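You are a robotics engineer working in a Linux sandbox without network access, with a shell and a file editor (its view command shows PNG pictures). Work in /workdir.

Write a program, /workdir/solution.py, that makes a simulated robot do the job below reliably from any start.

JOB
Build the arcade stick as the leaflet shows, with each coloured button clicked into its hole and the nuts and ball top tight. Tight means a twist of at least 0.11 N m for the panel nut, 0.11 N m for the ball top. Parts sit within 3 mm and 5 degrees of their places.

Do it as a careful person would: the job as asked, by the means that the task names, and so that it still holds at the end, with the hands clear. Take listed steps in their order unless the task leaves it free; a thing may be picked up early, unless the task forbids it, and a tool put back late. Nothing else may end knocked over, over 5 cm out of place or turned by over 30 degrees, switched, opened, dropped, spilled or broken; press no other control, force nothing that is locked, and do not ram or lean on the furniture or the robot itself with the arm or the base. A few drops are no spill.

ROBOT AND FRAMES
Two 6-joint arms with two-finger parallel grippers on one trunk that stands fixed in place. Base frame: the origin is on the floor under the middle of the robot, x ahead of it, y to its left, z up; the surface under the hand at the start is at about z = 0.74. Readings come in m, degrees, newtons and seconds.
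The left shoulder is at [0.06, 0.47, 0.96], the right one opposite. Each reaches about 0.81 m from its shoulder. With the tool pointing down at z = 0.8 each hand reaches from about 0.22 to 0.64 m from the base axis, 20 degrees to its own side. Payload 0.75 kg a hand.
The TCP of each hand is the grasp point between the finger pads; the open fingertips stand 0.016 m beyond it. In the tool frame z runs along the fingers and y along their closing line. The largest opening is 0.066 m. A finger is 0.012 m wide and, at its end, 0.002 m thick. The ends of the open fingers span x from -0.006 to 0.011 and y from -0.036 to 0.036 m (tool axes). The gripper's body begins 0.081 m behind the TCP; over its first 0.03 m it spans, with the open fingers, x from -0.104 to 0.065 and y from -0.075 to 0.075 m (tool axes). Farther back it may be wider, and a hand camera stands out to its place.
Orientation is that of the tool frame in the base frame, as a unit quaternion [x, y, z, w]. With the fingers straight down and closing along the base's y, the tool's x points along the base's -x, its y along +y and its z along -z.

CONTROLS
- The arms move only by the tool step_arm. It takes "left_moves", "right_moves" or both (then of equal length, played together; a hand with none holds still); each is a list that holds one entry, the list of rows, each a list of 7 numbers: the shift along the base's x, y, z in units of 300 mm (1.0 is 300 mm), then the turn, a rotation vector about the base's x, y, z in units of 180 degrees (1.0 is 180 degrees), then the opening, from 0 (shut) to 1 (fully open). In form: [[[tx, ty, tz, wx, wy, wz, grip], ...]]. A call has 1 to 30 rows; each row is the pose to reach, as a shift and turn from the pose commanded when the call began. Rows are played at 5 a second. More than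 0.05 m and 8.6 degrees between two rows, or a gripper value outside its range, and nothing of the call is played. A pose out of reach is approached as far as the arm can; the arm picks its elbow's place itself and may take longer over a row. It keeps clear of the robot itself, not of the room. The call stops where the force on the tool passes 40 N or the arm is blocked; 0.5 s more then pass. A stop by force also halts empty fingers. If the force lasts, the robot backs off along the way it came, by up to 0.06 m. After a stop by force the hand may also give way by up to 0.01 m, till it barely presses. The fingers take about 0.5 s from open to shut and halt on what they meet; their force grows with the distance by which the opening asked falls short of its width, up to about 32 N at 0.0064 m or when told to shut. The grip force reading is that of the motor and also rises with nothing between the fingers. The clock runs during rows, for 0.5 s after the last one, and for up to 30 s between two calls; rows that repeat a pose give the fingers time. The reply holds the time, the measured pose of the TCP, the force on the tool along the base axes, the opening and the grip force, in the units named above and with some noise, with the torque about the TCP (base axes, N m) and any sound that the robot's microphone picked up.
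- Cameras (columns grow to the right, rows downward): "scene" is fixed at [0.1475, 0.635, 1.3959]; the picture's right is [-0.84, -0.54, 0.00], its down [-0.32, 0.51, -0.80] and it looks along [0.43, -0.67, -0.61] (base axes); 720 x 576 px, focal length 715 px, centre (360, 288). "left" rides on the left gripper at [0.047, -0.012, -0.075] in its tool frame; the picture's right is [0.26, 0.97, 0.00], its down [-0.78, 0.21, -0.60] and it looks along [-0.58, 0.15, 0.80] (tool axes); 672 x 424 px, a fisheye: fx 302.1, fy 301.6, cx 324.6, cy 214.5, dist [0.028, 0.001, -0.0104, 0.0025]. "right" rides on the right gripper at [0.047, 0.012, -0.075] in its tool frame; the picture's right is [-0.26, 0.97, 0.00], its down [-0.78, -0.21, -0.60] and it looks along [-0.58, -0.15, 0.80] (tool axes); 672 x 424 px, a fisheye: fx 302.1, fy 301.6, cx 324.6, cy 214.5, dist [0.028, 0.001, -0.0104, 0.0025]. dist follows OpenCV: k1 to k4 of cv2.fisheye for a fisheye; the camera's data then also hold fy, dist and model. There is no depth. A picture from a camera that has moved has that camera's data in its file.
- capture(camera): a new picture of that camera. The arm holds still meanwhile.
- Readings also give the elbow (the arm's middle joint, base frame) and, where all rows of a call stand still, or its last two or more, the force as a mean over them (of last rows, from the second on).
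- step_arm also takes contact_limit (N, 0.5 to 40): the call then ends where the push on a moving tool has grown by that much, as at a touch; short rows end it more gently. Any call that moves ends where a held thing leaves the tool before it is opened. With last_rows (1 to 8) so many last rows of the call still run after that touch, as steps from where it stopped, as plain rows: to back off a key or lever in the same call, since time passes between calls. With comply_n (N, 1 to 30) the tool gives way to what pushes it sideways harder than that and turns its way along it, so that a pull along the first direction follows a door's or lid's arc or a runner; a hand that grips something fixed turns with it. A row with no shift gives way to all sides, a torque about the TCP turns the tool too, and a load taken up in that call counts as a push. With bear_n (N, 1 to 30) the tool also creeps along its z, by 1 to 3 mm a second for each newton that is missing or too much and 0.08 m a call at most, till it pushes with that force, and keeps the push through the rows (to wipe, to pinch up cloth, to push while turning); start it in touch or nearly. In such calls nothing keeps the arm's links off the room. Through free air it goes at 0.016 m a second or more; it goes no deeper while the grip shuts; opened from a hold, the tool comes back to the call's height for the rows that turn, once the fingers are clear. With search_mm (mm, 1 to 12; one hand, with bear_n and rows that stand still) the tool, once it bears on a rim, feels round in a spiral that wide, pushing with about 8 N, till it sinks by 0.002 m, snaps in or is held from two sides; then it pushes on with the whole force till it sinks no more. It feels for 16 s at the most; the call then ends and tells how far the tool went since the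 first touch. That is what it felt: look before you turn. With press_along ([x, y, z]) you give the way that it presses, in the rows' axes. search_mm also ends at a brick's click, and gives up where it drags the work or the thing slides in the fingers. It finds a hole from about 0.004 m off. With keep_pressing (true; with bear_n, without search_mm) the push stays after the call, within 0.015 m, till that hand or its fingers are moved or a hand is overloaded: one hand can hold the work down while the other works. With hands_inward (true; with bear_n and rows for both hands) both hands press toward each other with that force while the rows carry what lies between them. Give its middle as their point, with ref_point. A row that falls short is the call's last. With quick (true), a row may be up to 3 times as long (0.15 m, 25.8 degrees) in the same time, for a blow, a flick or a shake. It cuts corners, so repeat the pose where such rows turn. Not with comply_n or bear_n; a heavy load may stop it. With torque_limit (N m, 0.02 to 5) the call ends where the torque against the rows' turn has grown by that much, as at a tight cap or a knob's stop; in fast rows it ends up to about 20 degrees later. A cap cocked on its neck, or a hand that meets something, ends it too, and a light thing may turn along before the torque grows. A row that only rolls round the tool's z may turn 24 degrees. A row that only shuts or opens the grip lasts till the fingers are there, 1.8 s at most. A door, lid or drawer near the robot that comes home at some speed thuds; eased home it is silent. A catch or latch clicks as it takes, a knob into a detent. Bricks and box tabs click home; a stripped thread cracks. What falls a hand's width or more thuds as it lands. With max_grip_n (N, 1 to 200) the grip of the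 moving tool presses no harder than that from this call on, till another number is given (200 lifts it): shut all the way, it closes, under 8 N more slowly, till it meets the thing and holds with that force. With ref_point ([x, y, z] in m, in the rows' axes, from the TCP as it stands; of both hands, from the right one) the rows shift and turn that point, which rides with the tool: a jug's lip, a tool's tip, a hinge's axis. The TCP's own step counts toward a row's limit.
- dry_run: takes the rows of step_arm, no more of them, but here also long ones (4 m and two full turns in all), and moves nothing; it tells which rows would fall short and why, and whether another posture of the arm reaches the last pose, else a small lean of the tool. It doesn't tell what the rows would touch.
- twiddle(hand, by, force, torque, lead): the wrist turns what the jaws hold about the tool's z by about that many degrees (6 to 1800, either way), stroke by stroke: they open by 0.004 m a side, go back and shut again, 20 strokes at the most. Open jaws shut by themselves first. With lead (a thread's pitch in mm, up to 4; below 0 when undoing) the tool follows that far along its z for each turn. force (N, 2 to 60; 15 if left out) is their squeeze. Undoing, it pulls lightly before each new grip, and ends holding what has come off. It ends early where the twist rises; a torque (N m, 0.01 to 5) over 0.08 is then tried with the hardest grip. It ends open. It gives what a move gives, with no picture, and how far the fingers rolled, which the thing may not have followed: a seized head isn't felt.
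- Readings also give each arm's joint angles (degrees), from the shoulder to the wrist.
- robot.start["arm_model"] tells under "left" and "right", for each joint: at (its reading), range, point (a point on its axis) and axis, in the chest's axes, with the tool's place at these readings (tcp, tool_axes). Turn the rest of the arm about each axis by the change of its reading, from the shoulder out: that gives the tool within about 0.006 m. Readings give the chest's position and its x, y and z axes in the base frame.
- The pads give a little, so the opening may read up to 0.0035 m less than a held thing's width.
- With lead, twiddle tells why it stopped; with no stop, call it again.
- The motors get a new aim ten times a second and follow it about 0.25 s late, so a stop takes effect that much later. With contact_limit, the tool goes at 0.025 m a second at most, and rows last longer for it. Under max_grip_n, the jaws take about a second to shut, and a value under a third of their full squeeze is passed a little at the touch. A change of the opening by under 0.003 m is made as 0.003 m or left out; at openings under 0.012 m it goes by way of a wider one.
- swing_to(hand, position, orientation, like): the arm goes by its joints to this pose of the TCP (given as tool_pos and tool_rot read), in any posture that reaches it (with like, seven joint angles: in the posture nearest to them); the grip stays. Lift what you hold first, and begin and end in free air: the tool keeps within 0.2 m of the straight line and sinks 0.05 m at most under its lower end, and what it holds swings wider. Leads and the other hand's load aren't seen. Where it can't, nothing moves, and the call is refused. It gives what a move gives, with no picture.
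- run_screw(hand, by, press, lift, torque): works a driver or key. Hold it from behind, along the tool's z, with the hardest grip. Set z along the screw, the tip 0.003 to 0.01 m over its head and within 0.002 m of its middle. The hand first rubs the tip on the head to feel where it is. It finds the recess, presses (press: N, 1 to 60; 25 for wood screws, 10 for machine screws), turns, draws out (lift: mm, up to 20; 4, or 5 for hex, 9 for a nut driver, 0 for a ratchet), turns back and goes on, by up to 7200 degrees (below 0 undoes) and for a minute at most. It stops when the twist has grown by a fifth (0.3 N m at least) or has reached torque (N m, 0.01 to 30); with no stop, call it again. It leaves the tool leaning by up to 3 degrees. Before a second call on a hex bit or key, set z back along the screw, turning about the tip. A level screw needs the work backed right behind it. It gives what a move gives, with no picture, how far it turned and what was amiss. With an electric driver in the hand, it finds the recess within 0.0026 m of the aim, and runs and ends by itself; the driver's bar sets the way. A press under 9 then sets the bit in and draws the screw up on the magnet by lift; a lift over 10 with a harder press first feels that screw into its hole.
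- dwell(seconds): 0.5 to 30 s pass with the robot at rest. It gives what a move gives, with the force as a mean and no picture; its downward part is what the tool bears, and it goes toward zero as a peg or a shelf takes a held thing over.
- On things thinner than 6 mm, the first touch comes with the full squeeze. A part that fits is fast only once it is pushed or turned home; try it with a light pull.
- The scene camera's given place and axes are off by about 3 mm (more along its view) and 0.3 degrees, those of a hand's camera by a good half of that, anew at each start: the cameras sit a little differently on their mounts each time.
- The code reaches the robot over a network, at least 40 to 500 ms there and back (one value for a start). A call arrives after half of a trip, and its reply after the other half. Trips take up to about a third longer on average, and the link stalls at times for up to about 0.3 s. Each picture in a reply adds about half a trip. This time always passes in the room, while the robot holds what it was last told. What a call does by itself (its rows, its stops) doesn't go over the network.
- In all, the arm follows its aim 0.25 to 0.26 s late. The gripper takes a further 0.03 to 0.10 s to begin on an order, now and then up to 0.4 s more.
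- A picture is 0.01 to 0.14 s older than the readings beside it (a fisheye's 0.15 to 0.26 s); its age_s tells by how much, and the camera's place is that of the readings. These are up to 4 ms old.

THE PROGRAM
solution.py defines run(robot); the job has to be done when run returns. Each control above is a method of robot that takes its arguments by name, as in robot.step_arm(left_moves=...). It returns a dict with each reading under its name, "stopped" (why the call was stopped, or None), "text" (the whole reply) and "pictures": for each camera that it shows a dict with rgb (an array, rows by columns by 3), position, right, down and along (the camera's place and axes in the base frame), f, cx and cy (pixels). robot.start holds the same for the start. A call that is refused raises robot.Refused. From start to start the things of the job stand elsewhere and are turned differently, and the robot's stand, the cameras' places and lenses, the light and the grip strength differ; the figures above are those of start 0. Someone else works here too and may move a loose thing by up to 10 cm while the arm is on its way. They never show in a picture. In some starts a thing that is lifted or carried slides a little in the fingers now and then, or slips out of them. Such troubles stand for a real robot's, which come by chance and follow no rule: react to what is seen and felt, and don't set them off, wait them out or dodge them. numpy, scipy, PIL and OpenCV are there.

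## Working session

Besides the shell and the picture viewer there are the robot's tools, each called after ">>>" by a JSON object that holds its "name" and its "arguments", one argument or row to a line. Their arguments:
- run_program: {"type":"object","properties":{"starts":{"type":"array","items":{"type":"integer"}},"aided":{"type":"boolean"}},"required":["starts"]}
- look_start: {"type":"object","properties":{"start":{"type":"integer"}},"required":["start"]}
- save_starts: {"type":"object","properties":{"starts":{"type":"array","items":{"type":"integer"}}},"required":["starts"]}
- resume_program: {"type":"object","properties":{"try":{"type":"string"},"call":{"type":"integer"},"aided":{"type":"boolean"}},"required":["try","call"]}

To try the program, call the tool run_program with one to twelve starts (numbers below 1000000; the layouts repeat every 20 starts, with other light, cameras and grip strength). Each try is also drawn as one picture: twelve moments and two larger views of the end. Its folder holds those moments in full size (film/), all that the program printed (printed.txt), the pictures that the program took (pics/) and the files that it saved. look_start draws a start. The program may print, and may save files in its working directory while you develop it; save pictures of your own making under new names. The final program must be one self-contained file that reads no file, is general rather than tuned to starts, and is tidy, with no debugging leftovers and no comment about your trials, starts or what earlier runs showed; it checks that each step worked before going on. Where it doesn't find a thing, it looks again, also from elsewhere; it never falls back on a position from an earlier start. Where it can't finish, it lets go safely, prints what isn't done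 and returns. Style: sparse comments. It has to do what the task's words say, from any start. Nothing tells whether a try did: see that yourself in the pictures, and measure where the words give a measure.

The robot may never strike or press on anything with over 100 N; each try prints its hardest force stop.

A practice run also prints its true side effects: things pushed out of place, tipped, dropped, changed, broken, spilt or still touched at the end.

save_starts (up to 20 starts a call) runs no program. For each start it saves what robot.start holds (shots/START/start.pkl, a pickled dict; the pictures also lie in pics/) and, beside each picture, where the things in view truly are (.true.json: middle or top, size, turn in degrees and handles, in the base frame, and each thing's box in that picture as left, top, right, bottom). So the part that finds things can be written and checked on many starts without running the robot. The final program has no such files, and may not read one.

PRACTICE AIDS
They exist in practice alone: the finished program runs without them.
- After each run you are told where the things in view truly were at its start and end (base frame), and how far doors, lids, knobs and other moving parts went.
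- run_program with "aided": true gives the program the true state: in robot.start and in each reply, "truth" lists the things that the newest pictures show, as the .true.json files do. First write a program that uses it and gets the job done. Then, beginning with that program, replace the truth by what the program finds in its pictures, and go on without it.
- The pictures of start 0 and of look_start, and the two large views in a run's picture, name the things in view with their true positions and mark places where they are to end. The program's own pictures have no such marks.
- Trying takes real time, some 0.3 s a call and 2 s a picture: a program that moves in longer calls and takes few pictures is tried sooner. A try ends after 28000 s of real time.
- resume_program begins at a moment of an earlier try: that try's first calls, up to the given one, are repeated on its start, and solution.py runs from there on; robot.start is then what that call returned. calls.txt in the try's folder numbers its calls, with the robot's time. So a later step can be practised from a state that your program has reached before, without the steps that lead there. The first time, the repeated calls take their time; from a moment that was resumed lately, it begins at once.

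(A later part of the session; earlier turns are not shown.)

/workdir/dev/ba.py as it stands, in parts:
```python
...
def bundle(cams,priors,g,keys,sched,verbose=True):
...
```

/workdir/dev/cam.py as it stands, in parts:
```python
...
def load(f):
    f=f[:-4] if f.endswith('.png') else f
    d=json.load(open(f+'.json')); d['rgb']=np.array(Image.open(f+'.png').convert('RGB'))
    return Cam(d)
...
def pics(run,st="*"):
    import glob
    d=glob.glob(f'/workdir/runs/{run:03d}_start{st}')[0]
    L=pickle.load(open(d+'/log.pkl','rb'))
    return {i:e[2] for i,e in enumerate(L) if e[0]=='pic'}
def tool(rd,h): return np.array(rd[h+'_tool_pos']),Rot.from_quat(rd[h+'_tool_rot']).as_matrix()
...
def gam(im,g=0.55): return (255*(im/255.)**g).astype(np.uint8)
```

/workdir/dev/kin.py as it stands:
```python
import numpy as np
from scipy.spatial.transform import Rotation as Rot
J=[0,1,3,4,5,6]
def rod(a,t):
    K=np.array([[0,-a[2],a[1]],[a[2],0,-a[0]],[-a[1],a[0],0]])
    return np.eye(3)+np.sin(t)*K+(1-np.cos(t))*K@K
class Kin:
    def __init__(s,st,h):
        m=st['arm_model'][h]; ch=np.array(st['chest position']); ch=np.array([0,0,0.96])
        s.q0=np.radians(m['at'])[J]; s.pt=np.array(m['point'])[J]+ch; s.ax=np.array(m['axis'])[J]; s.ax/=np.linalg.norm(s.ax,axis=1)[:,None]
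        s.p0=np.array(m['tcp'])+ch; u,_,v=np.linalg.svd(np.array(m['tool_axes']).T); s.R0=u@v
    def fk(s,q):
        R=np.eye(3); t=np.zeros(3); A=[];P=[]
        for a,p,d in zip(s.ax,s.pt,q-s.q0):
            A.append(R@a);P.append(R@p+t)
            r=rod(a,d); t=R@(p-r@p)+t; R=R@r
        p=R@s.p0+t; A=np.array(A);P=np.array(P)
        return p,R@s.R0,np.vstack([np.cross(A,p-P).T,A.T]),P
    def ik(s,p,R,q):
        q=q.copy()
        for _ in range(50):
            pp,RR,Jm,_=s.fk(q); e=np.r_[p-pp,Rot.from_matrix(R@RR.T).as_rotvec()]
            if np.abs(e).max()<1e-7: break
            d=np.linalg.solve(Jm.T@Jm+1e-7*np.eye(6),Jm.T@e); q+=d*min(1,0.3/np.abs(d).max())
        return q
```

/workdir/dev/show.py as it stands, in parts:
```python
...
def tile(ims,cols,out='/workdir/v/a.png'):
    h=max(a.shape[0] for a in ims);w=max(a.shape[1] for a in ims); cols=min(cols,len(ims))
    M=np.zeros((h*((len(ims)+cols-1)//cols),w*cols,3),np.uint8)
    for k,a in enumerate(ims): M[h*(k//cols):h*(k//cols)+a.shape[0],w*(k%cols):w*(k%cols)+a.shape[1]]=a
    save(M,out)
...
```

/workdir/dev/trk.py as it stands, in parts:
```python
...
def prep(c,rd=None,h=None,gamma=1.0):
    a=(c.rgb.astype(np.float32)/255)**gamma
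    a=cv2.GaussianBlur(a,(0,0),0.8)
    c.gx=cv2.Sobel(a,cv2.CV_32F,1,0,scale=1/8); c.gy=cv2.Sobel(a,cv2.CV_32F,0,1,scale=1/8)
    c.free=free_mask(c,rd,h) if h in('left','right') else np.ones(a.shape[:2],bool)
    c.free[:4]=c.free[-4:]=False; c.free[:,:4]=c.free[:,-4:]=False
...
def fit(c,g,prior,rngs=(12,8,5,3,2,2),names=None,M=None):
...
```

```bash
cd /workdir; cat dev/trk.py dev/ba.py dev/show.py dev/t2.py dev/e4.py dev/truth.py
```

```text
from show import *
from scipy import ndimage as ndi
G=dict(cx=.080,cy=.120,cr=.014,ct=.790,wall=.004,bx=.054,by=.094,fl=.753,sx=.066,sy=.106,
       px=.003,py=.069,po=.026,pi=.023,pt=.765,mx0=-.21,mx1=.09,my0=-.34,my1=.32,
       tx0=-.071,tx1=.073,ty0=-.319,ty1=-.173,tz=.753,thr=.0105,
       pcx=-.045,pcy=.228,pr=.012,pz=.7668,hr=.015,jr=.011,sr=.0033,ju=-.069,jv=.0027,
       u0=-.013,u1=.0205,u2=.056,u3=.093,v0=.021,v1=.0325,v2=.0325,v3=.0266,dv=.038)
def seg(a,b,step=.004):
    a=np.array(a,float);b=np.array(b,float); n=step if step>=1 else None
    t=(np.arange(n)+.5)/n
    return a+(b-a)*t[:,None],np.tile((b-a)/np.linalg.norm(b-a),(n,1))
def arc(c,r,n,a0=0,a1=360):
    a=np.radians(a0+(a1-a0)*(np.arange(n)+.5)/n); z=0*a
    return np.array(c)+r*np.c_[np.cos(a),np.sin(a),z],np.c_[-np.sin(a),np.cos(a),z]
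def rrect(c,hx,hy,r,nx,ny,na=3):
    x,y,z=c; o=[]
    for k,(sx,sy) in enumerate(((1,1),(-1,1),(-1,-1),(1,-1))):
        if r>0 and na: o.append(arc((x+sx*(hx-r),y+sy*(hy-r),z),r,na,90*k,90*k+90))
    o+=[seg((x+hx,y-hy+r,z),(x+hx,y+hy-r,z),ny),seg((x+hx-r,y+hy,z),(x-hx+r,y+hy,z),nx),seg((x-hx,y+hy-r,z),(x-hx,y-hy+r,z),ny),seg((x-hx+r,y-hy,z),(x+hx-r,y-hy,z),nx)]
    return cat(o)
def cat(o): return np.vstack([a[0] for a in o]),np.vstack([a[1] for a in o])
def inner(g,z):
    ix,iy=g['cx']-g['wall'],g['cy']-g['wall']; bx,by=g['bx'],g['by']
    pts=[(ix,-by),(ix,by),(bx,by),(bx,iy),(-bx,iy),(-bx,by),(-ix,by),(-ix,-by),(-bx,-by),(-bx,-iy),(bx,-iy),(bx,-by)]
    ns=[30,4,4,18,4,4,30,4,4,18,4,4]
    return cat([seg(pts[i]+(z,),pts[(i+1)%12]+(z,),ns[i]) for i in range(12)])
def model(g):
    M={}
    M['rim']=rrect((0,0,g['ct']),g['cx'],g['cy'],g['cr'],22,34,4)
    M['inner']=inner(g,g['ct']); M['floor']=inner(g,g['fl'])
    M['po']=rrect((g['px'],g['py'],g['pt']),g['po'],g['po'],.002,8,8,0); M['pi']=rrect((g['px'],g['py'],g['pt']),g['pi'],g['pi'],.002,8,8,0)
    M['pof']=rrect((g['px'],g['py'],g['fl']),g['po'],g['po'],.002,8,8,0); M['pif']=rrect((g['px'],g['py'],g['fl']),g['pi'],g['pi'],.002,8,8,0)
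    M['mat']=rrect(((g['mx0']+g['mx1'])/2,(g['my0']+g['my1'])/2,.75),(g['mx1']-g['mx0'])/2,(g['my1']-g['my0'])/2,.002,40,80,0)
    M['tray']=rrect(((g['tx0']+g['tx1'])/2,(g['ty0']+g['ty1'])/2,g['tz']),(g['tx1']-g['tx0'])/2,(g['ty1']-g['ty0'])/2,.002,20,20,0)
    c=np.array([g['pcx'],g['pcy'],g['pz']])
    M['panel']=rrect(c,.118,.078,g['pr'],34,22,4)
    M['holes']=cat([arc(c+[g[f'u{i}'],g[f'v{i}']-k*g['dv'],0],g['hr'],16) for i in range(4) for k in (0,1)]+[arc(c+[g['ju'],g['jv'],0],g['jr'],12)])
    M['sh']=cat([arc(c+[a*g['sy'],b*g['sx'],0],g['sr'],8) for a in(1,-1) for b in(1,-1)])
    return M
def in_open(g,P):
    x,y=np.abs(P[:,0]),np.abs(P[:,1]); e=.0003
    return (x<g['cx']-g['wall']+e)&(y<g['cy']-g['wall']+e)&~((x>g['bx']+e)&(y>g['by']+e))
def at(P,c,z): return P+(c-P)*((z-P[:,2])/(c[2]-P[:,2]))[:,None]
def visible(g,name,P,T,c):
    N=np.c_[T[:,1],-T[:,0],0*T[:,0]]; facing=((c-P)*N).sum(1)>0
    v=np.ones(len(P),bool)
    if name in('floor','po','pi','pof','pif'):
        v=in_open(g,at(P,c,g['ct']))
        if name in('floor','pif'): v&=~facing
        if name=='pof': v&=facing
        if name=='pif': v&=(np.abs(at(P,c,g['pt'])[:,:2]-[g['px'],g['py']])<g['pi']).all(1)
        if name=='floor':
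            for z in(.756,.760,g['pt']): v&=~(np.abs(at(P,c,z)[:,:2]-[g['px'],g['py']])<g['po']).all(1)
    elif name not in('rim','inner'):
        for z in np.linspace(P[0,2],g['ct'],6): v&=~(np.abs(at(P,c,z)[:,:2])<[g['cx']+.001,g['cy']+.001]).all(1)
    if name=='mat': v&=~(np.abs(at(P,c,g['pz'])[:,:2]-[g['pcx'],g['pcy']])<[.12,.08]).all(1)
    if name in('mat','tray','panel','rim','po'): return v,~facing
    if name in('inner','pi','holes','sh'): return v,facing
    return v,v
FING=np.array([[x,y,z] for xs,ys,z in (((-6,7),(0,2.5),16.5),((-20,22),(1,17),-22),((-27,31),(2,23),-42),((-24,27),(2,24),-58),((-22,24),(2,24),-75)) for x in xs for y in ys])*1e-3
def free_mask(c,rd,h,grow=7):
    p,R=tool(rd,h); w=rd[h+'_gripper_width']; m=np.zeros(c.rgb.shape[:2],np.uint8)
    for s in(1,-1):
        V=(FING+[0,w/2,0])*[1,s,1]
        for k in range(0,len(V)-4,4):
            W=V[k:k+8]; W=(W[:,None,None]+(W[None,:,None]-W[:,None,None])*np.linspace(0,1,4)[None,None,:,None]).reshape(-1,3)
            cv2.fillConvexPoly(m,cv2.convexHull(np.round(c.proj(W@R.T+p)).astype(np.int32)),1)
    m=cv2.dilate(m,np.ones((2*grow+1,)*2,np.uint8))
    yy,xx=np.mgrid[:m.shape[0],:m.shape[1]]
    m|=(np.hypot(xx-c.c[0],yy-c.c[1])>325).astype(np.uint8)
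    return m==0
def prep(c,rd=None,h=None,gamma=1.0):
    a=(c.rgb.astype(np.float32)/255)**gamma
    a=cv2.GaussianBlur(a,(0,0),0.8)
    c.gx=cv2.Sobel(a,cv2.CV_32F,1,0,scale=1/8); c.gy=cv2.Sobel(a,cv2.CV_32F,0,1,scale=1/8)
    c.free=free_mask(c,rd,h) if h in('left','right') else np.ones(a.shape[:2],bool)
    c.free[:4]=c.free[-4:]=False; c.free[:,:4]=c.free[:,-4:]=False
def samp(img,uv):
    s=uv.shape[:-1]; u=uv.reshape(-1,s[-1],2).astype(np.float32)
    return cv2.remap(img,u[...,0],u[...,1],cv2.INTER_LINEAR).reshape(s+img.shape[2:])
def isfree(c,uv):
    i=np.round(uv).astype(int); ok=(i[...,0]>=0)&(i[...,0]<c.free.shape[1])&(i[...,1]>=0)&(i[...,1]<c.free.shape[0])
    return ok&c.free[np.clip(i[...,1],0,c.free.shape[0]-1),np.clip(i[...,0],0,c.free.shape[1]-1)]
def normals(c,P,T):
    uv=c.proj(P); t=c.proj(P+T*1e-4)-uv; t/=np.linalg.norm(t,axis=1)[:,None]+1e-12
    return uv,np.c_[t[:,1],-t[:,0]]
def search(c,uv,n,rng):
    o=np.arange(-rng-1,rng+1.01,0.5); S=uv[:,None]+o[None,:,None]*n[:,None]
    gx,gy=samp(c.gx,S),samp(c.gy,S)
    gn=np.linalg.norm(gx*n[:,0,None,None]+gy*n[:,1,None,None],axis=2); gt=np.linalg.norm(gx*n[:,1,None,None]-gy*n[:,0,None,None],axis=2)
    pk=(gn[:,1:-1]>=gn[:,:-2])&(gn[:,1:-1]>gn[:,2:])&(gn[:,1:-1]>1.5*gt[:,1:-1])&(gn[:,1:-1]>0.012)
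    sc=pk*np.sqrt(np.minimum(gn[:,1:-1],0.15))*np.exp(-0.5*(o[1:-1]/(0.6*rng))**2)
    k=sc.argmax(1)+1; r=np.arange(len(uv)); a,b,d=gn[r,k-1],gn[r,k],gn[r,k+1]
    off=o[k]+0.25*(a-d)/np.minimum(a-2*b+d,-1e-9)
    return off,(sc.max(1)>0)*np.minimum(b/0.05,1)
def moved(c,d):
    import copy; e=copy.copy(c); e.p=c.p+d[:3]; e.R=Rot.from_rotvec(d[3:]).as_matrix()@c.R; return e
def jac(c,P,n):
    u=c.proj(P); return np.array([((moved(c,np.eye(6)[k]*1e-5).proj(P)-u)*n).sum(1)/1e-5 for k in range(6)]).T
def points(g,c,names=None,M=None):
    M=M or model(g); o=[]; idx=[]; k=0; sil=[]; nm=[]
    for name,(P,T) in M.items():
        v,s=visible(g,name,P,T,c.p); v=v&isfree(c,c.proj(P))&(((P-c.p)@c.R[:,2])>0.0)
        if names is None or name in names: o.append((P[v],T[v])); idx.append(k+np.nonzero(v)[0]); sil.append(s[v]); nm+=[name]*v.sum()
        k+=len(P)
    return cat(o)+(np.concatenate(idx),np.concatenate(sil),np.array(nm))
def coarse(c,P,T,span=6,step=0.7):
    uv,n=normals(c,P,T)
    gx=cv2.GaussianBlur(c.gx,(0,0),1.5);gy=cv2.GaussianBlur(c.gy,(0,0),1.5); gx*=c.free[...,None]; gy*=c.free[...,None]
    Jx=jac(c,P,np.tile([1.,0],(len(P),1)));Jy=jac(c,P,np.tile([0,1.],(len(P),1)))
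    return uv,n,Jx,Jy,gx,gy
def fit(c,g,prior,rngs=(12,8,5,3,2,2),names=None,M=None):
    c0=c; M=M or model(g)
    for rng in rngs:
        P,T,idx,sil,nm=points(g,c,names,M); uv,n=normals(c,P,T); off,w=search(c,uv,n,rng); w=w*np.where(sil,1,0.4); J=jac(c,P,n)
        d0=np.r_[c.p-c0.p,Rot.from_matrix(c.R@c0.R.T).as_rotvec()]; d=np.zeros(6)
        for s in(1,.7,.5,.4):
            r=off-J@d; ww=w/(1+(r/(s*rng*0.5))**2)**2
            H=(J.T*ww)@J+prior; d=np.linalg.solve(H,(J.T*ww)@off-prior@d0)
        c=moved(c,d)
    r=off-J@d
    return c,dict(n=len(P),inl=(w*(np.abs(r)<1)).sum(),tot=w.sum(),rms=np.sqrt((ww*r*r).sum()/ww.sum()),H=H,P=P,idx=idx,n_=n,r=r,ww=ww,J=J,nm=nm,sil=sil)
def draw(c,g,scale=2,M=None):
    a=cv2.resize(gam(c.rgb,0.7),None,fx=scale,fy=scale,interpolation=cv2.INTER_CUBIC)
    P,T,idx,sil,nm=points(g,c,M=M)
    for u,s in zip(c.proj(P),sil): cv2.circle(a,tuple(np.round(((u+.5)*scale-.5)*16).astype(int)),20,(255,0,255) if s else (0,255,0),-1,cv2.LINE_AA,4)
    return a
G.update(cx=.080,cy=.120,cr=.016,ct=.797,wall=.004,bx=.053,by=.093,fl=.756,sx=.064,sy=.104,px=.002,py=.070,po=.0258,pi=.0228,pt=.771,mx0=-.205,mx1=.095,my0=-.33,my1=.33,
  tx0=-.064,tx1=.085,ty0=-.313,ty1=-.161,tz=.753,pcx=-.035,pcy=.238,pr=.014,pz=.767,hr=.015,jr=.011,sr=.0032,ju=-.07,jv=.002,u0=-.014,u1=.02,u2=.056,u3=.092,v0=.02,v1=.032,v2=.032,v3=.026,dv=.038)
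def edge_maps(c,blur=2.5):
    xx=(c.gx**2).sum(2);yy=(c.gy**2).sum(2);xy=(c.gx*c.gy).sum(2)
    mag=np.sqrt(xx+yy); ang=0.5*np.arctan2(2*xy,xx-yy); s=np.minimum(mag/0.06,1)*c.free*(mag>0.012)
    maps=np.array([cv2.GaussianBlur((s*np.maximum(np.cos(2*(ang-k*np.pi/8)),0)**4).astype(np.float32),(0,0),blur) for k in range(8)])
    return maps-maps.mean(0)*0.7
def about(c,piv,w):
    r=Rot.from_rotvec(w).as_matrix(); return moved(c,np.r_[(r-np.eye(3))@(c.p-piv),w])
def coarse(c,g,piv,span=7,step=1.0,top=5,M=None):
    P,T,idx,sil,nm=points(g,c,M=M); P,T=P[sil],T[sil]; uv,n=normals(c,P,T); maps=edge_maps(c)
    b=np.round(np.arctan2(n[:,1],n[:,0])/(np.pi/8)).astype(int)%8
    D=np.array([(about(c,piv,np.eye(3)[k]*1e-4).proj(P)-uv)/1e-4 for k in range(3)])
    a=np.radians(np.arange(-span,span+.01,step)); W=np.stack(np.meshgrid(a,a,a,indexing='ij'),-1)
    U=np.round(uv+np.einsum('abck,kij->abcij',W,D)).astype(int); H,Wd=maps.shape[1:]
    sc=maps[b,np.clip(U[...,1],0,H-1),np.clip(U[...,0],0,Wd-1)].sum(-1)
    pk=(sc==ndi.maximum_filter(sc,3)); o=np.argsort(-sc[pk])[:top]
    return [about(c,piv,w) for w in W[pk][o]]
from trk import *
def bundle(cams,priors,g,keys,sched,verbose=True):
    c0=[c for c in cams]; cams=list(cams)
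    for rng in sched:
        M=model(g); allP=np.vstack([v[0] for v in M.values()])
        dP=np.array([(np.vstack([v[0] for v in model({**g,k:g[k]+1e-5}).values()])-allP)/1e-5 for k in keys])
        S=np.eye(len(keys))/.01**2; b=np.zeros(len(keys)); back=[]; tot=[]
        for i,c in enumerate(cams):
            P,T,idx,sil,nm=points(g,c,M=M); uv,n=normals(c,P,T); off,w=search(c,uv,n,rng); w=w*np.where(sil,1,.4)/(1+(off/(0.4*rng))**2)**2
            J=jac(c,P,n); K=np.einsum('kij,ij->ik',dP[:,idx],-J[:,:3])
            d0=np.r_[c.p-c0[i].p,Rot.from_matrix(c.R@c0[i].R.T).as_rotvec()]
            A=(J.T*w)@J+priors[i]; B=(J.T*w)@K; a=(J.T*w)@off-priors[i]@d0; Ai=np.linalg.inv(A)
            S+=(K.T*w)@K-B.T@Ai@B; b+=(K.T*w)@off-B.T@Ai@a; back.append((Ai,B,a)); tot.append(((w*off**2).sum(),w.sum()))
        dk=np.linalg.solve(S,b); g={**g,**{k:g[k]+d for k,d in zip(keys,dk)}}
        cams=[moved(c,Ai@(a-B@dk)) for c,(Ai,B,a) in zip(cams,back)]
        t=np.sum(tot,0)
        if verbose: print(rng,'rms',round(np.sqrt(t[0]/t[1]),3),'w',int(t[1]))
    sd=np.sqrt(np.diag(np.linalg.inv(S)))*.4
    print(' '.join(f'{k}={g[k]*1e3:.2f}({s*1e3:.2f})' for k,s in zip(keys,sd)))
    return cams,g
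import sys
from cam import *
from PIL import ImageDraw
def show(run,ids,cols=3,scale=1,crop=None,g=1.0,out='/workdir/v/a.png'):
    P=pics(run); ims=[]
    if ids is None: ids=list(P)
    for i in ids:
        a=P[i]['rgb']
        if crop: a=a[crop[1]:crop[3],crop[0]:crop[2]]
        a=cv2.resize(gam(a,g),None,fx=scale,fy=scale,interpolation=cv2.INTER_CUBIC); cv2.putText(a,str(i),(3,16),0,0.55,(255,0,255),2); ims.append(a)
    tile(ims,cols,out)
def tile(ims,cols,out='/workdir/v/a.png'):
    h=max(a.shape[0] for a in ims);w=max(a.shape[1] for a in ims); cols=min(cols,len(ims))
    M=np.zeros((h*((len(ims)+cols-1)//cols),w*cols,3),np.uint8)
    for k,a in enumerate(ims): M[h*(k//cols):h*(k//cols)+a.shape[0],w*(k%cols):w*(k%cols)+a.shape[1]]=a
    save(M,out)
if __name__=='__main__':
    kw=dict(a.split('=') for a in sys.argv[2:]); kw={k:eval(v) for k,v in kw.items()}
    ids=kw.pop('ids',None)
    if isinstance(ids,str): ids=[i for i,p in pics(int(sys.argv[1])).items() if p['cam']==ids]
    show(int(sys.argv[1]),ids,**kw)
from ba import *
np.set_printoptions(precision=1,suppress=True,linewidth=200)
out={}
for st,org in((7,[.45,-.01,0]),(2,[.5,-.01,0]),(13,[.55,-.01,0])):
    P=pics(6,st)
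    for i,p in P.items():
        h=p['cam']
        if h=='scene': continue
        c=Cam(p); prep(c,p['reading'],h); c.p=c.p-org; tp,tR=tool(p['reading'],h); tp=tp-org
        pr=np.diag([1/.01**2]*3+[1/.05**2]*3)
        res=[fit(k,G,pr,rngs=(10,7,5,3,2,2)) for k in coarse(c,G,tp,top=4)]
        c2,f=max(res,key=lambda r:r[1]['inl'])
        Rd=c2.R@c.R.T; tt=c2.p+Rd@(tp-c.p)
        out[st,i]=(c2.p,c2.R,f['inl'],f['tot'],f['n'])
        if st==7: print(st,i,h,int(f['inl']),int(f['tot']),f['n'],round(f['rms'],2),'dp',(tt-tp)*1e3,'dR',Rot.from_matrix(Rd).as_rotvec(degrees=True),np.array(p['reading'][h+'_joint angles'])[[0,1,3,4,5,6]])
pickle.dump(out,open('poses6.pkl','wb'))

def run(robot):
    x = X(robot)
    rng = np.random.default_rng(int(abs(robot.start['right_tool_pos'][0]) * 1e4))
    try:
        b = [t for t in robot.start['truth'] if t['name'] == 'top panel'][0]['centre']
        b = np.array(b[:2]) - [0.115, 0.148]
        x.swing('left', [0.2, 0.40, 1.05], DOWN)
        x.swing('right', [0.2, -0.40, 1.05], DOWN)
        x.cap('scene')
        for h in ('left', 'right'):
            n = 0
            while n < 28:
                lo, hi = ((-0.10, 0.20) if h == 'left' else (-0.36, -0.04))
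                p = np.r_[b + [rng.uniform(-0.02, 0.2), rng.uniform(lo, hi)], rng.uniform(0.86, 0.93)]
                a = rng.uniform(0, 40); roll = rng.choice([0, 0, 0, 150, -150, 60, -60]) + rng.uniform(-15, 15)
                if abs(roll) > 30: p[2] += 0.02; a *= 0.8
                R = lean(h, p, a, roll)
                if np.linalg.norm(p - 0.2 * R[:, 2] - np.r_[SH[h], 0.96]) > 0.595: continue
                if p[0] > b[0] + 0.17: p[2] = max(p[2], 0.88)
                try:
                    x.swing(h, p + [0, 0, 0.05], R)
                except robot.Refused: continue
                x.move(h, p, R, g=rng.choice([1, 0.6, 0.45, 0.3]), hold=3)
                x.cap(h)
                if n % 4 == 0:
                    d = rng.normal(size=3); d *= 0.015 / np.linalg.norm(d); d[2] = abs(d[2])
                    x.move(h, p + d, Rz(rng.uniform(-8, 8)) @ R, hold=3); x.cap(h)
                    x.move(h, p, R, hold=3); x.cap(h)
                x.move(h, p + [0, 0, 0.05], hold=0)
                n += 1
            x.swing(h, [0.2, SH[h][1] * 0.85, 1.05], DOWN)
    finally:
        x.done()
import json,pickle,sys
def things(s):
    out={}
    for c in ['scene','left','right']:
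        d=json.load(open(f'/workdir/shots/{s}/pics/000_{c}.true.json'))
        for t in d['things']:
            out[(t['name'],tuple(t['centre']))]=t
    return list(out.values())
if __name__=='__main__':
  for s in range(20):
    T=things(s)
    st=pickle.load(open(f'/workdir/shots/{s}/start.pkl','rb'))
    print('==',s,len(T),'L',st['left_tool_pos'],'R',st['right_tool_pos'],'chest',st['chest position'], 'sh',st['arm_model']['left']['point'][1],'cam',st['pictures']['scene']['position'])
    for t in T:
        if t['name'] in('top panel','encoder board','joystick unit','dust washer') or t['tilt']>3 or 'ball' in t['name'] or 'sleeve' in t['name']:
            print('   ',t['name'],t['centre'],t['yaw'],t['tilt'],t['foot_top_z'])
  print(set(k for s in range(20) for t in things(s) for k in t))
  print(set((t['name'],tuple(t['size'])) for s in range(20) for t in things(s)))
```

View /workdir/start0/pics/000_scene.png

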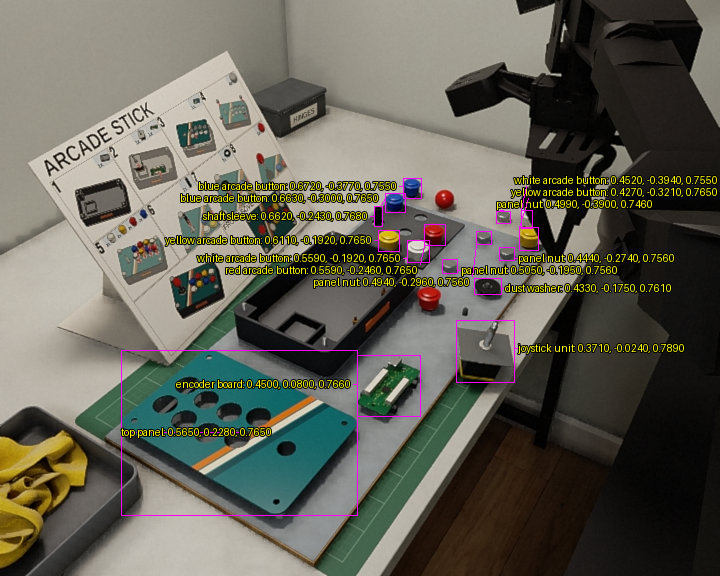

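```bash
cd /workdir/dev; python3 - <<'E'
from show import *
P=pics(6,7); ids=[i for i,p in P.items() if p['cam']!='scene']
print(len(ids))
tile([gam(P[i]['rgb'],0.7) for i in (ids[0],ids[5],ids[12],ids[20],ids[46],ids[55])],2)
E
```

```text
84
```

View /workdir/v/a.png

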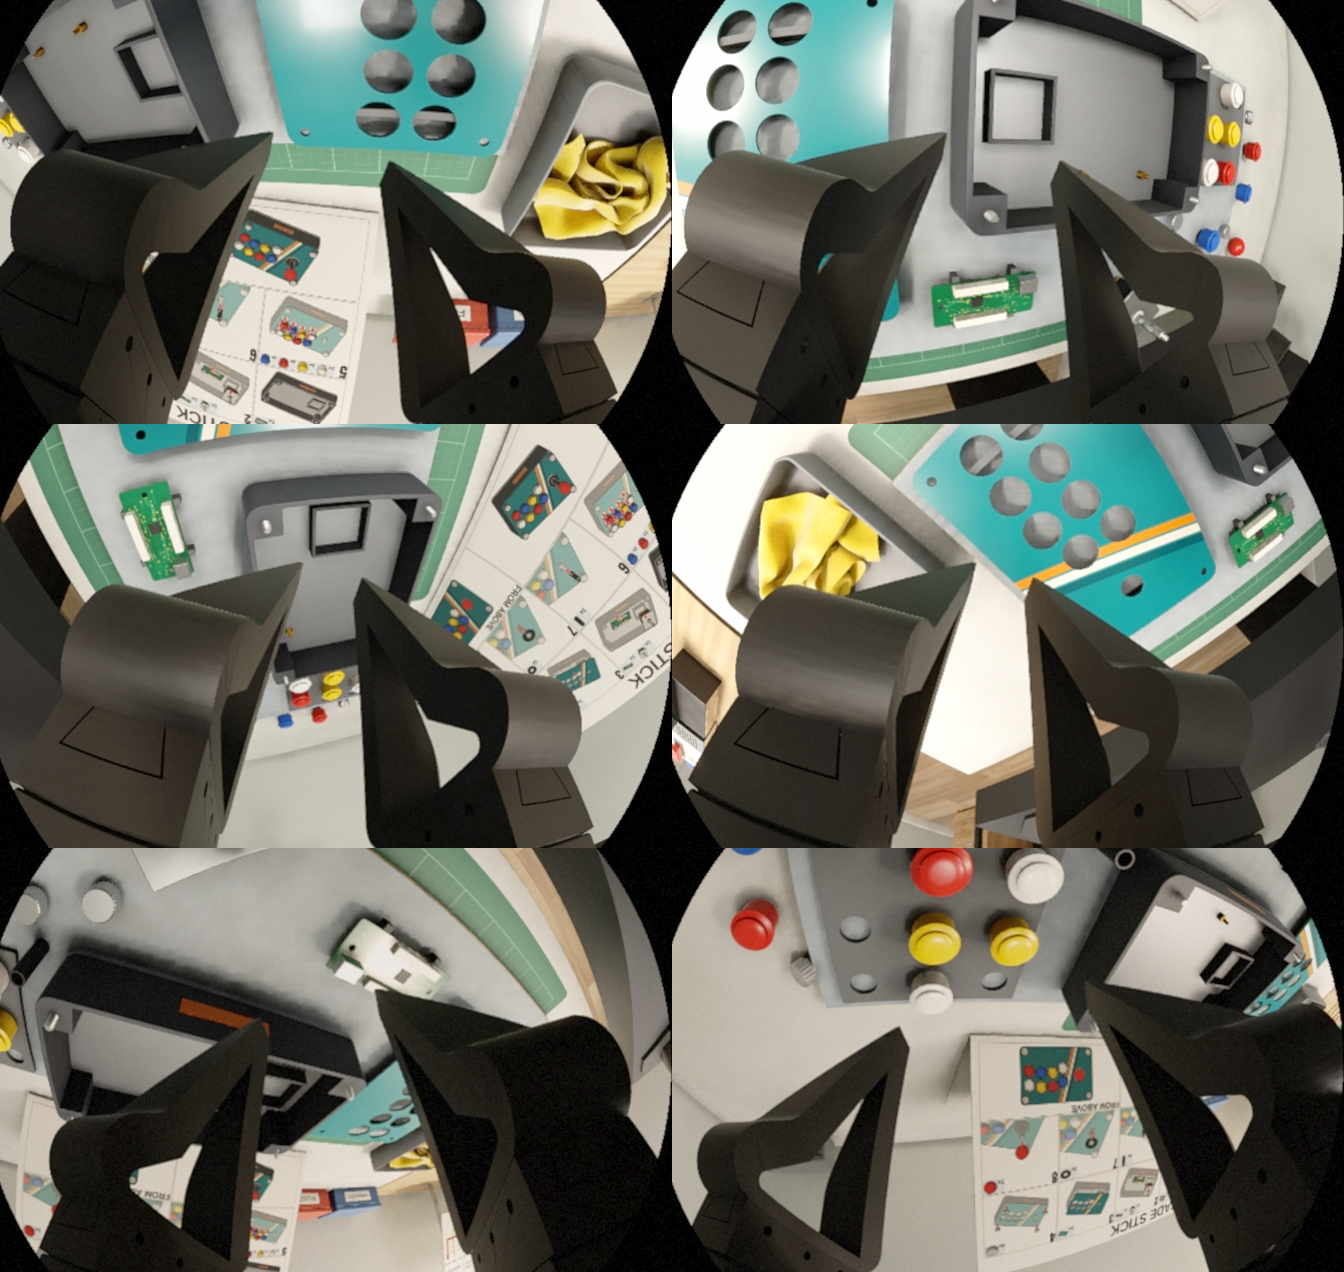

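```bash
cd /workdir/dev; cat > t3.py <<'E'
from ba import *
np.set_printoptions(precision=1,suppress=True,linewidth=200)
po=pickle.load(open('poses6.pkl','rb'))
cams=[];keys=[]
for st,org in((7,[.45,-.01,0]),(2,[.5,-.01,0]),(13,[.55,-.01,0])):
    P=pics(6,st)
    for i,p in P.items():
        h=p['cam']
        if h=='scene': continue
        q=po[st,i]
        if q[2]<110 or q[2]/q[3]<0.6: continue
        c=Cam(p); prep(c,p['reading'],h); c.p=q[0]; c.R=q[1]; c.rgb=None
        cams.append(c); keys.append((st,i))
        if len(cams)>=150: break
print(len(cams))
pr=[np.diag([1/.01**2]*3+[1/.05**2]*3)]*len(cams)
ks=[k for k in G if k not in('cy','ct','sx','sy','pcx')]+['pcx']
cams,g=bundle(cams,pr,G,ks,[3,3,2,2,1.5,1.5])
pickle.dump(g,open('g2.pkl','wb'))
E
time python3 t3.py
```

```text
150
3 rms 0.472 w 26490
3 rms 0.455 w 27396
2 rms 0.349 w 23610
2 rms 0.344 w 23831
1.5 rms 0.284 w 20944
1.5 rms 0.281 w 21101
cx=79.55(0.02) cr=14.41(0.12) wall=3.91(0.01) bx=53.26(0.02) by=93.48(0.02) fl=755.55(0.02) px=2.57(0.02) py=70.48(0.02) po=25.36(0.01) pi=23.11(0.01) pt=770.35(0.03) mx0=-204.83(0.03) mx1=94.10(0.03) my0=-330.66(0.07) my1=329.62(0.04) tx0=-63.17(0.04) tx1=85.32(0.06) ty0=-314.33(0.08) ty1=-160.96(0.04) tz=752.95(0.05) thr=10.50(4.00) pcy=238.66(0.03) pr=13.24(0.09) pz=766.92(0.03) hr=14.91(0.01) jr=10.77(0.03) sr=3.40(0.02) ju=-69.88(0.04) jv=1.93(0.04) u0=-13.73(0.03) u1=20.23(0.03) u2=56.20(0.03) u3=92.41(0.03) v0=20.00(0.03) v1=31.98(0.02) v2=31.94(0.02) v3=25.96(0.03) dv=38.01(0.02) pcx=-35.30(0.02)
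real	0m5.744s
user	0m4.627s
sys	0m1.308s
```

```bash
cd /workdir/dev; cat > t4.py <<'E'
from ba import *
from kin import *
np.set_printoptions(precision=2,suppress=True,linewidth=200)
po=pickle.load(open('poses6.pkl','rb')); g=pickle.load(open('g2.pkl','rb'))
import glob
D={}
for st,org in((7,[.45,-.01,0]),(2,[.5,-.01,0]),(13,[.55,-.01,0])):
    L=pickle.load(open(glob.glob(f'/workdir/runs/006_start{st}')[0]+'/log.pkl','rb'))
    for i,e in enumerate(L):
        if e[0]!='pic' or e[2]['cam']=='scene': continue
        p=e[2];h=p['cam']; q=po[st,i]
        if q[2]<70 or q[2]/q[3]<0.55: continue
        c=Cam(p); cr=Cam(p); prep(c,p['reading'],h); c.p=q[0]; c.R=q[1]
        c,f=fit(c,g,np.diag([1/.01**2]*3+[1/.05**2]*3),rngs=(3,2,2))
        rd=p['reading']; tp,tR=tool(rd,h)
        D.setdefault((st,h),[]).append(dict(i=i,p=c.p+org,R=c.R,H=f['H'],cp=cr.p,cR=cr.R,tp=tp,tR=tR,q=np.radians(rd[h+'_joint angles'])[J],F=rd.get(h+'_mean force',rd[h+'_wrist_force']),K=Kin(L[0][2],h)))
pickle.dump(D,open('D6.pkl','wb'))
for k,v in D.items():
    print(k,len(v)); 
    print(np.mean([d['tR'].T@(d['cp']-d['tp']) for d in v],0)*1e3,np.std([d['tR'].T@(d['cp']-d['tp']) for d in v],0)*1e3)
E
time python3 t4.py
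cat > t5.py <<'E'
from kin import *
import pickle
np.set_printoptions(precision=2,suppress=True,linewidth=200)
D=pickle.load(open('D6.pkl','rb'))
def sk(v): return np.array([[0,-v[2],v[1]],[v[2],0,-v[0]],[-v[1],v[0],0]])
def feats(d,level):
    p,R,Jm,P=d['K'].fk(d['q']); A=Jm[3:].T
    c=d['cp']; Jc=np.vstack([np.cross(A,c-P).T,A.T])
    cols=[Jc[:,k] for k in range(6)]; pr=[.04]*6; nm=[f'o{k}' for k in range(6)]
    for k in range(3): cols.append(np.r_[d['tR'][:,k],0,0,0]); pr.append(.002); nm.append('mt%d'%k)
    for k in range(3): cols.append(np.r_[0,0,0,d['tR'][:,k]]); pr.append(.004); nm.append('mr%d'%k)
    for k in range(3): cols.append(np.eye(6)[k]); pr.append(.003); nm.append('b%d'%k)
    if level>=1:
        W=p-0.2*R[:,2]; E=P[2]
        def lev(j,x): return -np.cross(A[j],x-P[j])[2]
        for j,xs in ((1,(E,W,p)),(2,(W,p)),(3,(p,W+0.1*R[:,0])),(4,(p,W+0.1*R[:,0])),(5,(W+0.1*R[:,0],))):
            for n,x in enumerate(xs): cols.append(Jc[:,j]*lev(j,x)); pr.append(.1); nm.append(f'f{j}{n}')
    if level>=2:
        for k in range(6): cols.append(Jc[:,k]*d['q'][k]); pr.append(.01); nm.append(f's{k}')
    if level>=3:
        for k in range(6):
            for f in(np.sin,np.cos): cols.append(Jc[:,k]*f(d['q'][k])); pr.append(.01); nm.append(f'h{k}')
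    return np.array(cols).T,np.array(pr),nm
if __name__=='__main__':
  for level in(0,1,2,3):
    for key,v in D.items():
        ys=[np.r_[d['p']-d['cp'],Rot.from_matrix(d['R']@d['cR'].T).as_rotvec()] for d in v]
        Fs=[feats(d,level) for d in v]; pr=Fs[0][1]
        Ws=[np.linalg.inv(np.linalg.inv(d['H'])*1+np.diag([.0003**2]*3+[.001**2]*3)) for d in v]
        w=np.ones(len(v))
        for it in range(4):
            H=np.diag(1/pr**2)+sum(a*F[0].T@W@F[0] for a,F,W in zip(w,Fs,Ws)); x=np.linalg.solve(H,sum(a*F[0].T@W@y for a,F,W,y in zip(w,Fs,Ws,ys)))
            r=np.array([y-F[0]@x for y,F in zip(ys,Fs)]); m=np.array([a@W@a for a,W in zip(r,Ws)]); w=1/(1+m/(3*np.median(m)))
        rt=np.array([a[:3]+np.cross(a[3:],d['tp']-d['cp']) for a,d in zip(r,v)])
        print(level,key,'tcp mm',1.48*np.median(np.abs(rt),0)*1e3,'deg',np.degrees(1.48*np.median(np.abs(r[:,3:]),0)),'chi',np.median(m).round(1))
        if level==1: print('     o',np.degrees(x[:6]),'mt',x[6:9]*1e3,'mr',np.degrees(x[9:12]),'b',x[12:15]*1e3,'f',np.degrees(x[15:]))
E
python3 t5.py
```

```text
(7, 'left') 42
[ 47.17 -12.68 -76.36] [0.43 0.44 0.17]
(7, 'right') 41
[ 47.48  12.34 -75.46] [0.45 0.42 0.28]
(2, 'left') 41
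[ 46.88 -12.14 -76.03] [0.78 0.66 0.27]
(2, 'right') 41
[ 46.97  12.53 -74.96] [0.51 0.39 0.19]
(13, 'left') 42
[ 46.78 -12.35 -76.22] [1.17 0.96 0.29]
(13, 'right') 39
[ 47.    12.46 -74.72] [0.76 0.49 0.23]
0 (7, 'left') tcp mm [0.95 0.78 0.99] deg [0.21 0.26 0.15] chi 12.1
0 (7, 'right') tcp mm [1.96 1.96 1.81] deg [0.23 0.37 0.19] chi 24.4
0 (2, 'left') tcp mm [1.4  1.02 0.79] deg [0.24 0.38 0.16] chi 11.3
0 (2, 'right') tcp mm [2.14 1.48 0.76] deg [0.29 0.46 0.22] chi 29.6
0 (13, 'left') tcp mm [0.75 0.59 0.46] deg [0.12 0.27 0.07] chi 5.6
0 (13, 'right') tcp mm [3.11 1.84 1.39] deg [0.29 0.82 0.23] chi 30.4
1 (7, 'left') tcp mm [0.83 0.69 0.76] deg [0.16 0.21 0.15] chi 12.1
     o [ 0.26  1.86 -0.94 -0.32  0.21  0.93] mt [-0.09  0.13 -0.04] mr [ 0.15 -0.01  0.  ] b [0.62 1.01 2.44] f [ 4.69 -2.96 -2.01  1.07  0.81  3.92  1.02 -0.16  1.12 -3.21]
1 (7, 'right') tcp mm [1.83 1.66 1.23] deg [0.19 0.43 0.21] chi 22.3
     o [-0.32 -1.69  1.48  1.37 -2.72 -0.59] mt [1.92 1.96 0.23] mr [-0.08  0.25 -0.03] b [-10.23  -3.18  -1.14] f [-5.18  5.16  0.54 -9.02  1.84  6.23  1.1  -4.04  0.73 -4.44]
1 (2, 'left') tcp mm [1.34 0.89 0.73] deg [0.26 0.31 0.16] chi 9.4
     o [ 1.82  1.86 -0.16 -5.39 -2.34  1.33] mt [ 2.44  0.81 -1.44] mr [ 0.   -0.05 -0.02] b [-5.82 -2.76  2.62] f [ 6.21 -6.85  1.26  2.22 -0.53  2.14  1.22 -1.02  0.66 -1.52]
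1 (2, 'right') tcp mm [1.87 1.42 0.74] deg [0.26 0.52 0.19] chi 24.2
     o [ 0.15 -0.55  0.9  -0.38  2.02 -2.18] mt [ 1.82 -0.16 -4.72] mr [-0.26 -0.04 -0.02] b [ 1.04 -1.69 -0.83] f [ -5.42   7.26  -2.23 -12.39   3.67   0.33  -0.68  -4.68  -0.91  -2.03]
1 (13, 'left') tcp mm [0.71 0.56 0.46] deg [0.13 0.28 0.07] chi 5.4
     o [ 0.14 -0.18  0.33 -1.27 -0.09 -0.75] mt [0.   1.54 0.41] mr [-0.02  0.08 -0.01] b [-3.37 -1.7   1.99] f [-0.75  1.03  0.3  -2.02 -0.13  0.85  0.01  0.32  0.06 -0.  ]
1 (13, 'right') tcp mm [2.83 1.74 1.15] deg [0.34 0.75 0.27] chi 23.5
     o [ 1.03  0.9   0.67 -3.58  1.43  2.8 ] mt [ 0.85  0.28 -3.07] mr [ 0.06 -0.06  0.04] b [ 1.71 -1.13  5.9 ] f [-4.8   1.64  1.5  -4.77 -1.11  0.37  0.96 -2.22  1.01  0.5 ]
2 (7, 'left') tcp mm [0.87 0.64 0.8 ] deg [0.16 0.24 0.13] chi 12.1
2 (7, 'right') tcp mm [1.8  1.27 1.38] deg [0.21 0.42 0.18] chi 19.2
2 (2, 'left') tcp mm [1.17 0.83 0.75] deg [0.24 0.31 0.14] chi 9.1
2 (2, 'right') tcp mm [1.98 1.21 0.71] deg [0.26 0.5  0.2 ] chi 23.4
2 (13, 'left') tcp mm [0.72 0.57 0.45] deg [0.12 0.28 0.09] chi 4.4
2 (13, 'right') tcp mm [3.06 1.62 1.11] deg [0.36 0.71 0.26] chi 24.1
3 (7, 'left') tcp mm [0.79 0.66 0.77] deg [0.18 0.23 0.13] chi 11.8
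3 (7, 'right') tcp mm [1.95 1.35 1.33] deg [0.2  0.4  0.16] chi 19.4
3 (2, 'left') tcp mm [1.03 0.87 0.73] deg [0.23 0.29 0.12] chi 8.5
3 (2, 'right') tcp mm [2.05 1.35 0.67] deg [0.26 0.49 0.15] chi 23.4
3 (13, 'left') tcp mm [0.72 0.58 0.46] deg [0.13 0.27 0.06] chi 5.1
3 (13, 'right') tcp mm [2.97 1.58 1.15] deg [0.33 0.71 0.26] chi 21.6
real	0m4.996s
user	0m4.763s
sys	0m0.432s
```

```bash
cd /workdir/dev; cat > t6.py <<'E'
from t5 import *
import glob,cv2
from cam import *
def plot(series,W=330,H=200,cols=4):
    ims=[]
    for name,x,y,col in series:
        a=np.full((H,W,3),255,np.uint8); x=np.array(x);y=np.array(y)
        x0,x1,y0,y1=x.min(),x.max(),y.min(),y.max()
        for u,v,c in zip(x,y,col):
            cv2.circle(a,(int(10+(W-20)*(u-x0)/(x1-x0+1e-9)),int(H-10-(H-35)*(v-y0)/(y1-y0+1e-9))),3,(220,0,0) if c>0 else (0,0,220),-1)
        cv2.putText(a,f'{name} x[{x0:.2f},{x1:.2f}] y[{y0:.2f},{y1:.2f}]',(3,12),0,0.38,(0,0,0)); a[-1]=a[:,-1]=0
        ims.append(a)
    from show import tile; tile(ims,cols)
S=[]
for key in [(13,'right'),(2,'right'),(7,'right'),(2,'left')]:
    v=D[key]; h=key[1]
    L=pickle.load(open(glob.glob(f'/workdir/runs/006_start{key[0]}')[0]+'/log.pkl','rb'))
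    ys=[np.r_[d['p']-d['cp'],Rot.from_matrix(d['R']@d['cR'].T).as_rotvec()] for d in v]
    Fs=[feats(d,0) for d in v]; pr=Fs[0][1]
    # per-sample joint noise free: fit base+mount only
    Ws=[np.linalg.inv(np.linalg.inv(d['H'])+F[0][:,:6]@np.diag(np.radians([.1,.15,.15,.5,.7,.5])**2)@F[0][:,:6].T) for d,F in zip(v,Fs)]
    H=np.diag(1/pr**2)+sum(F[0].T@W@F[0] for F,W in zip(Fs,Ws)); x=np.linalg.solve(H,sum(F[0].T@W@y for F,W,y in zip(Fs,Ws,ys)))
    print(key,np.degrees(x[:6]),x[6:9]*1e3,np.degrees(x[9:12]),x[12:]*1e3)
    dq=np.degrees([np.linalg.solve(F[0][:,:6].T@d['H']@F[0][:,:6]+np.eye(6)/.02**2,F[0][:,:6].T@d['H']@(y-F[0]@x)) for d,y,F in zip(v,ys,Fs)])
    mv=[];tg=[]
    for d in v:
        k=d['i']-2
        while L[k][0]=='pic': k-=1
        mv.append(np.degrees(d['q'])-np.array(L[k][2][h+'_joint angles'])[J])
        p,R,Jm,P=d['K'].fk(d['q']); A=Jm[3:].T
        tg.append([-np.cross(A[j],(p-0.1*R[:,2]+0.01*R[:,0])-P[j])[2] for j in range(6)])
    mv=np.array(mv);tg=np.array(tg); print(dq.std(0))
    for j in range(6): S.append((f'{key[0]}{h[0]} j{j}',np.clip(mv[:,j],-3,3),dq[:,j],tg[:,j]))
S=[S[6*a+j] for j in range(6) for a in range(4)]
plot(S)
E
python3 t6.py
```

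```text
(13, 'right') [ 1.52  1.17 -0.54 -3.88  1.09  3.44] [ 1.18 -0.05 -5.16] [ 0.22 -0.17  0.04] [ 5.53 -2.58  3.22]
[0.34 0.49 0.91 0.59 0.83 0.68]
(2, 'right') [ 0.02  0.05 -0.16 -0.17  1.23 -2.41] [ 1.58 -0.16 -7.53] [-0.25 -0.07 -0.01] [ 4.02  1.62 -2.76]
[0.48 0.47 0.97 0.9  0.91 0.92]
(7, 'right') [-0.68 -0.07  0.12  1.52 -3.4  -1.08] [ 1.94  2.28 -0.47] [-0.2   0.1  -0.03] [-10.98  -1.11  -0.12]
[0.43 0.4  0.78 0.8  0.9  0.95]
(2, 'left') [ 1.96 -0.68  0.97 -5.28 -1.92  1.36] [2.15 0.64 0.14] [-0.13 -0.09 -0.02] [-1.96 -3.68 -1.76]
[0.4  0.3  0.51 1.02 0.61 1.09]
```

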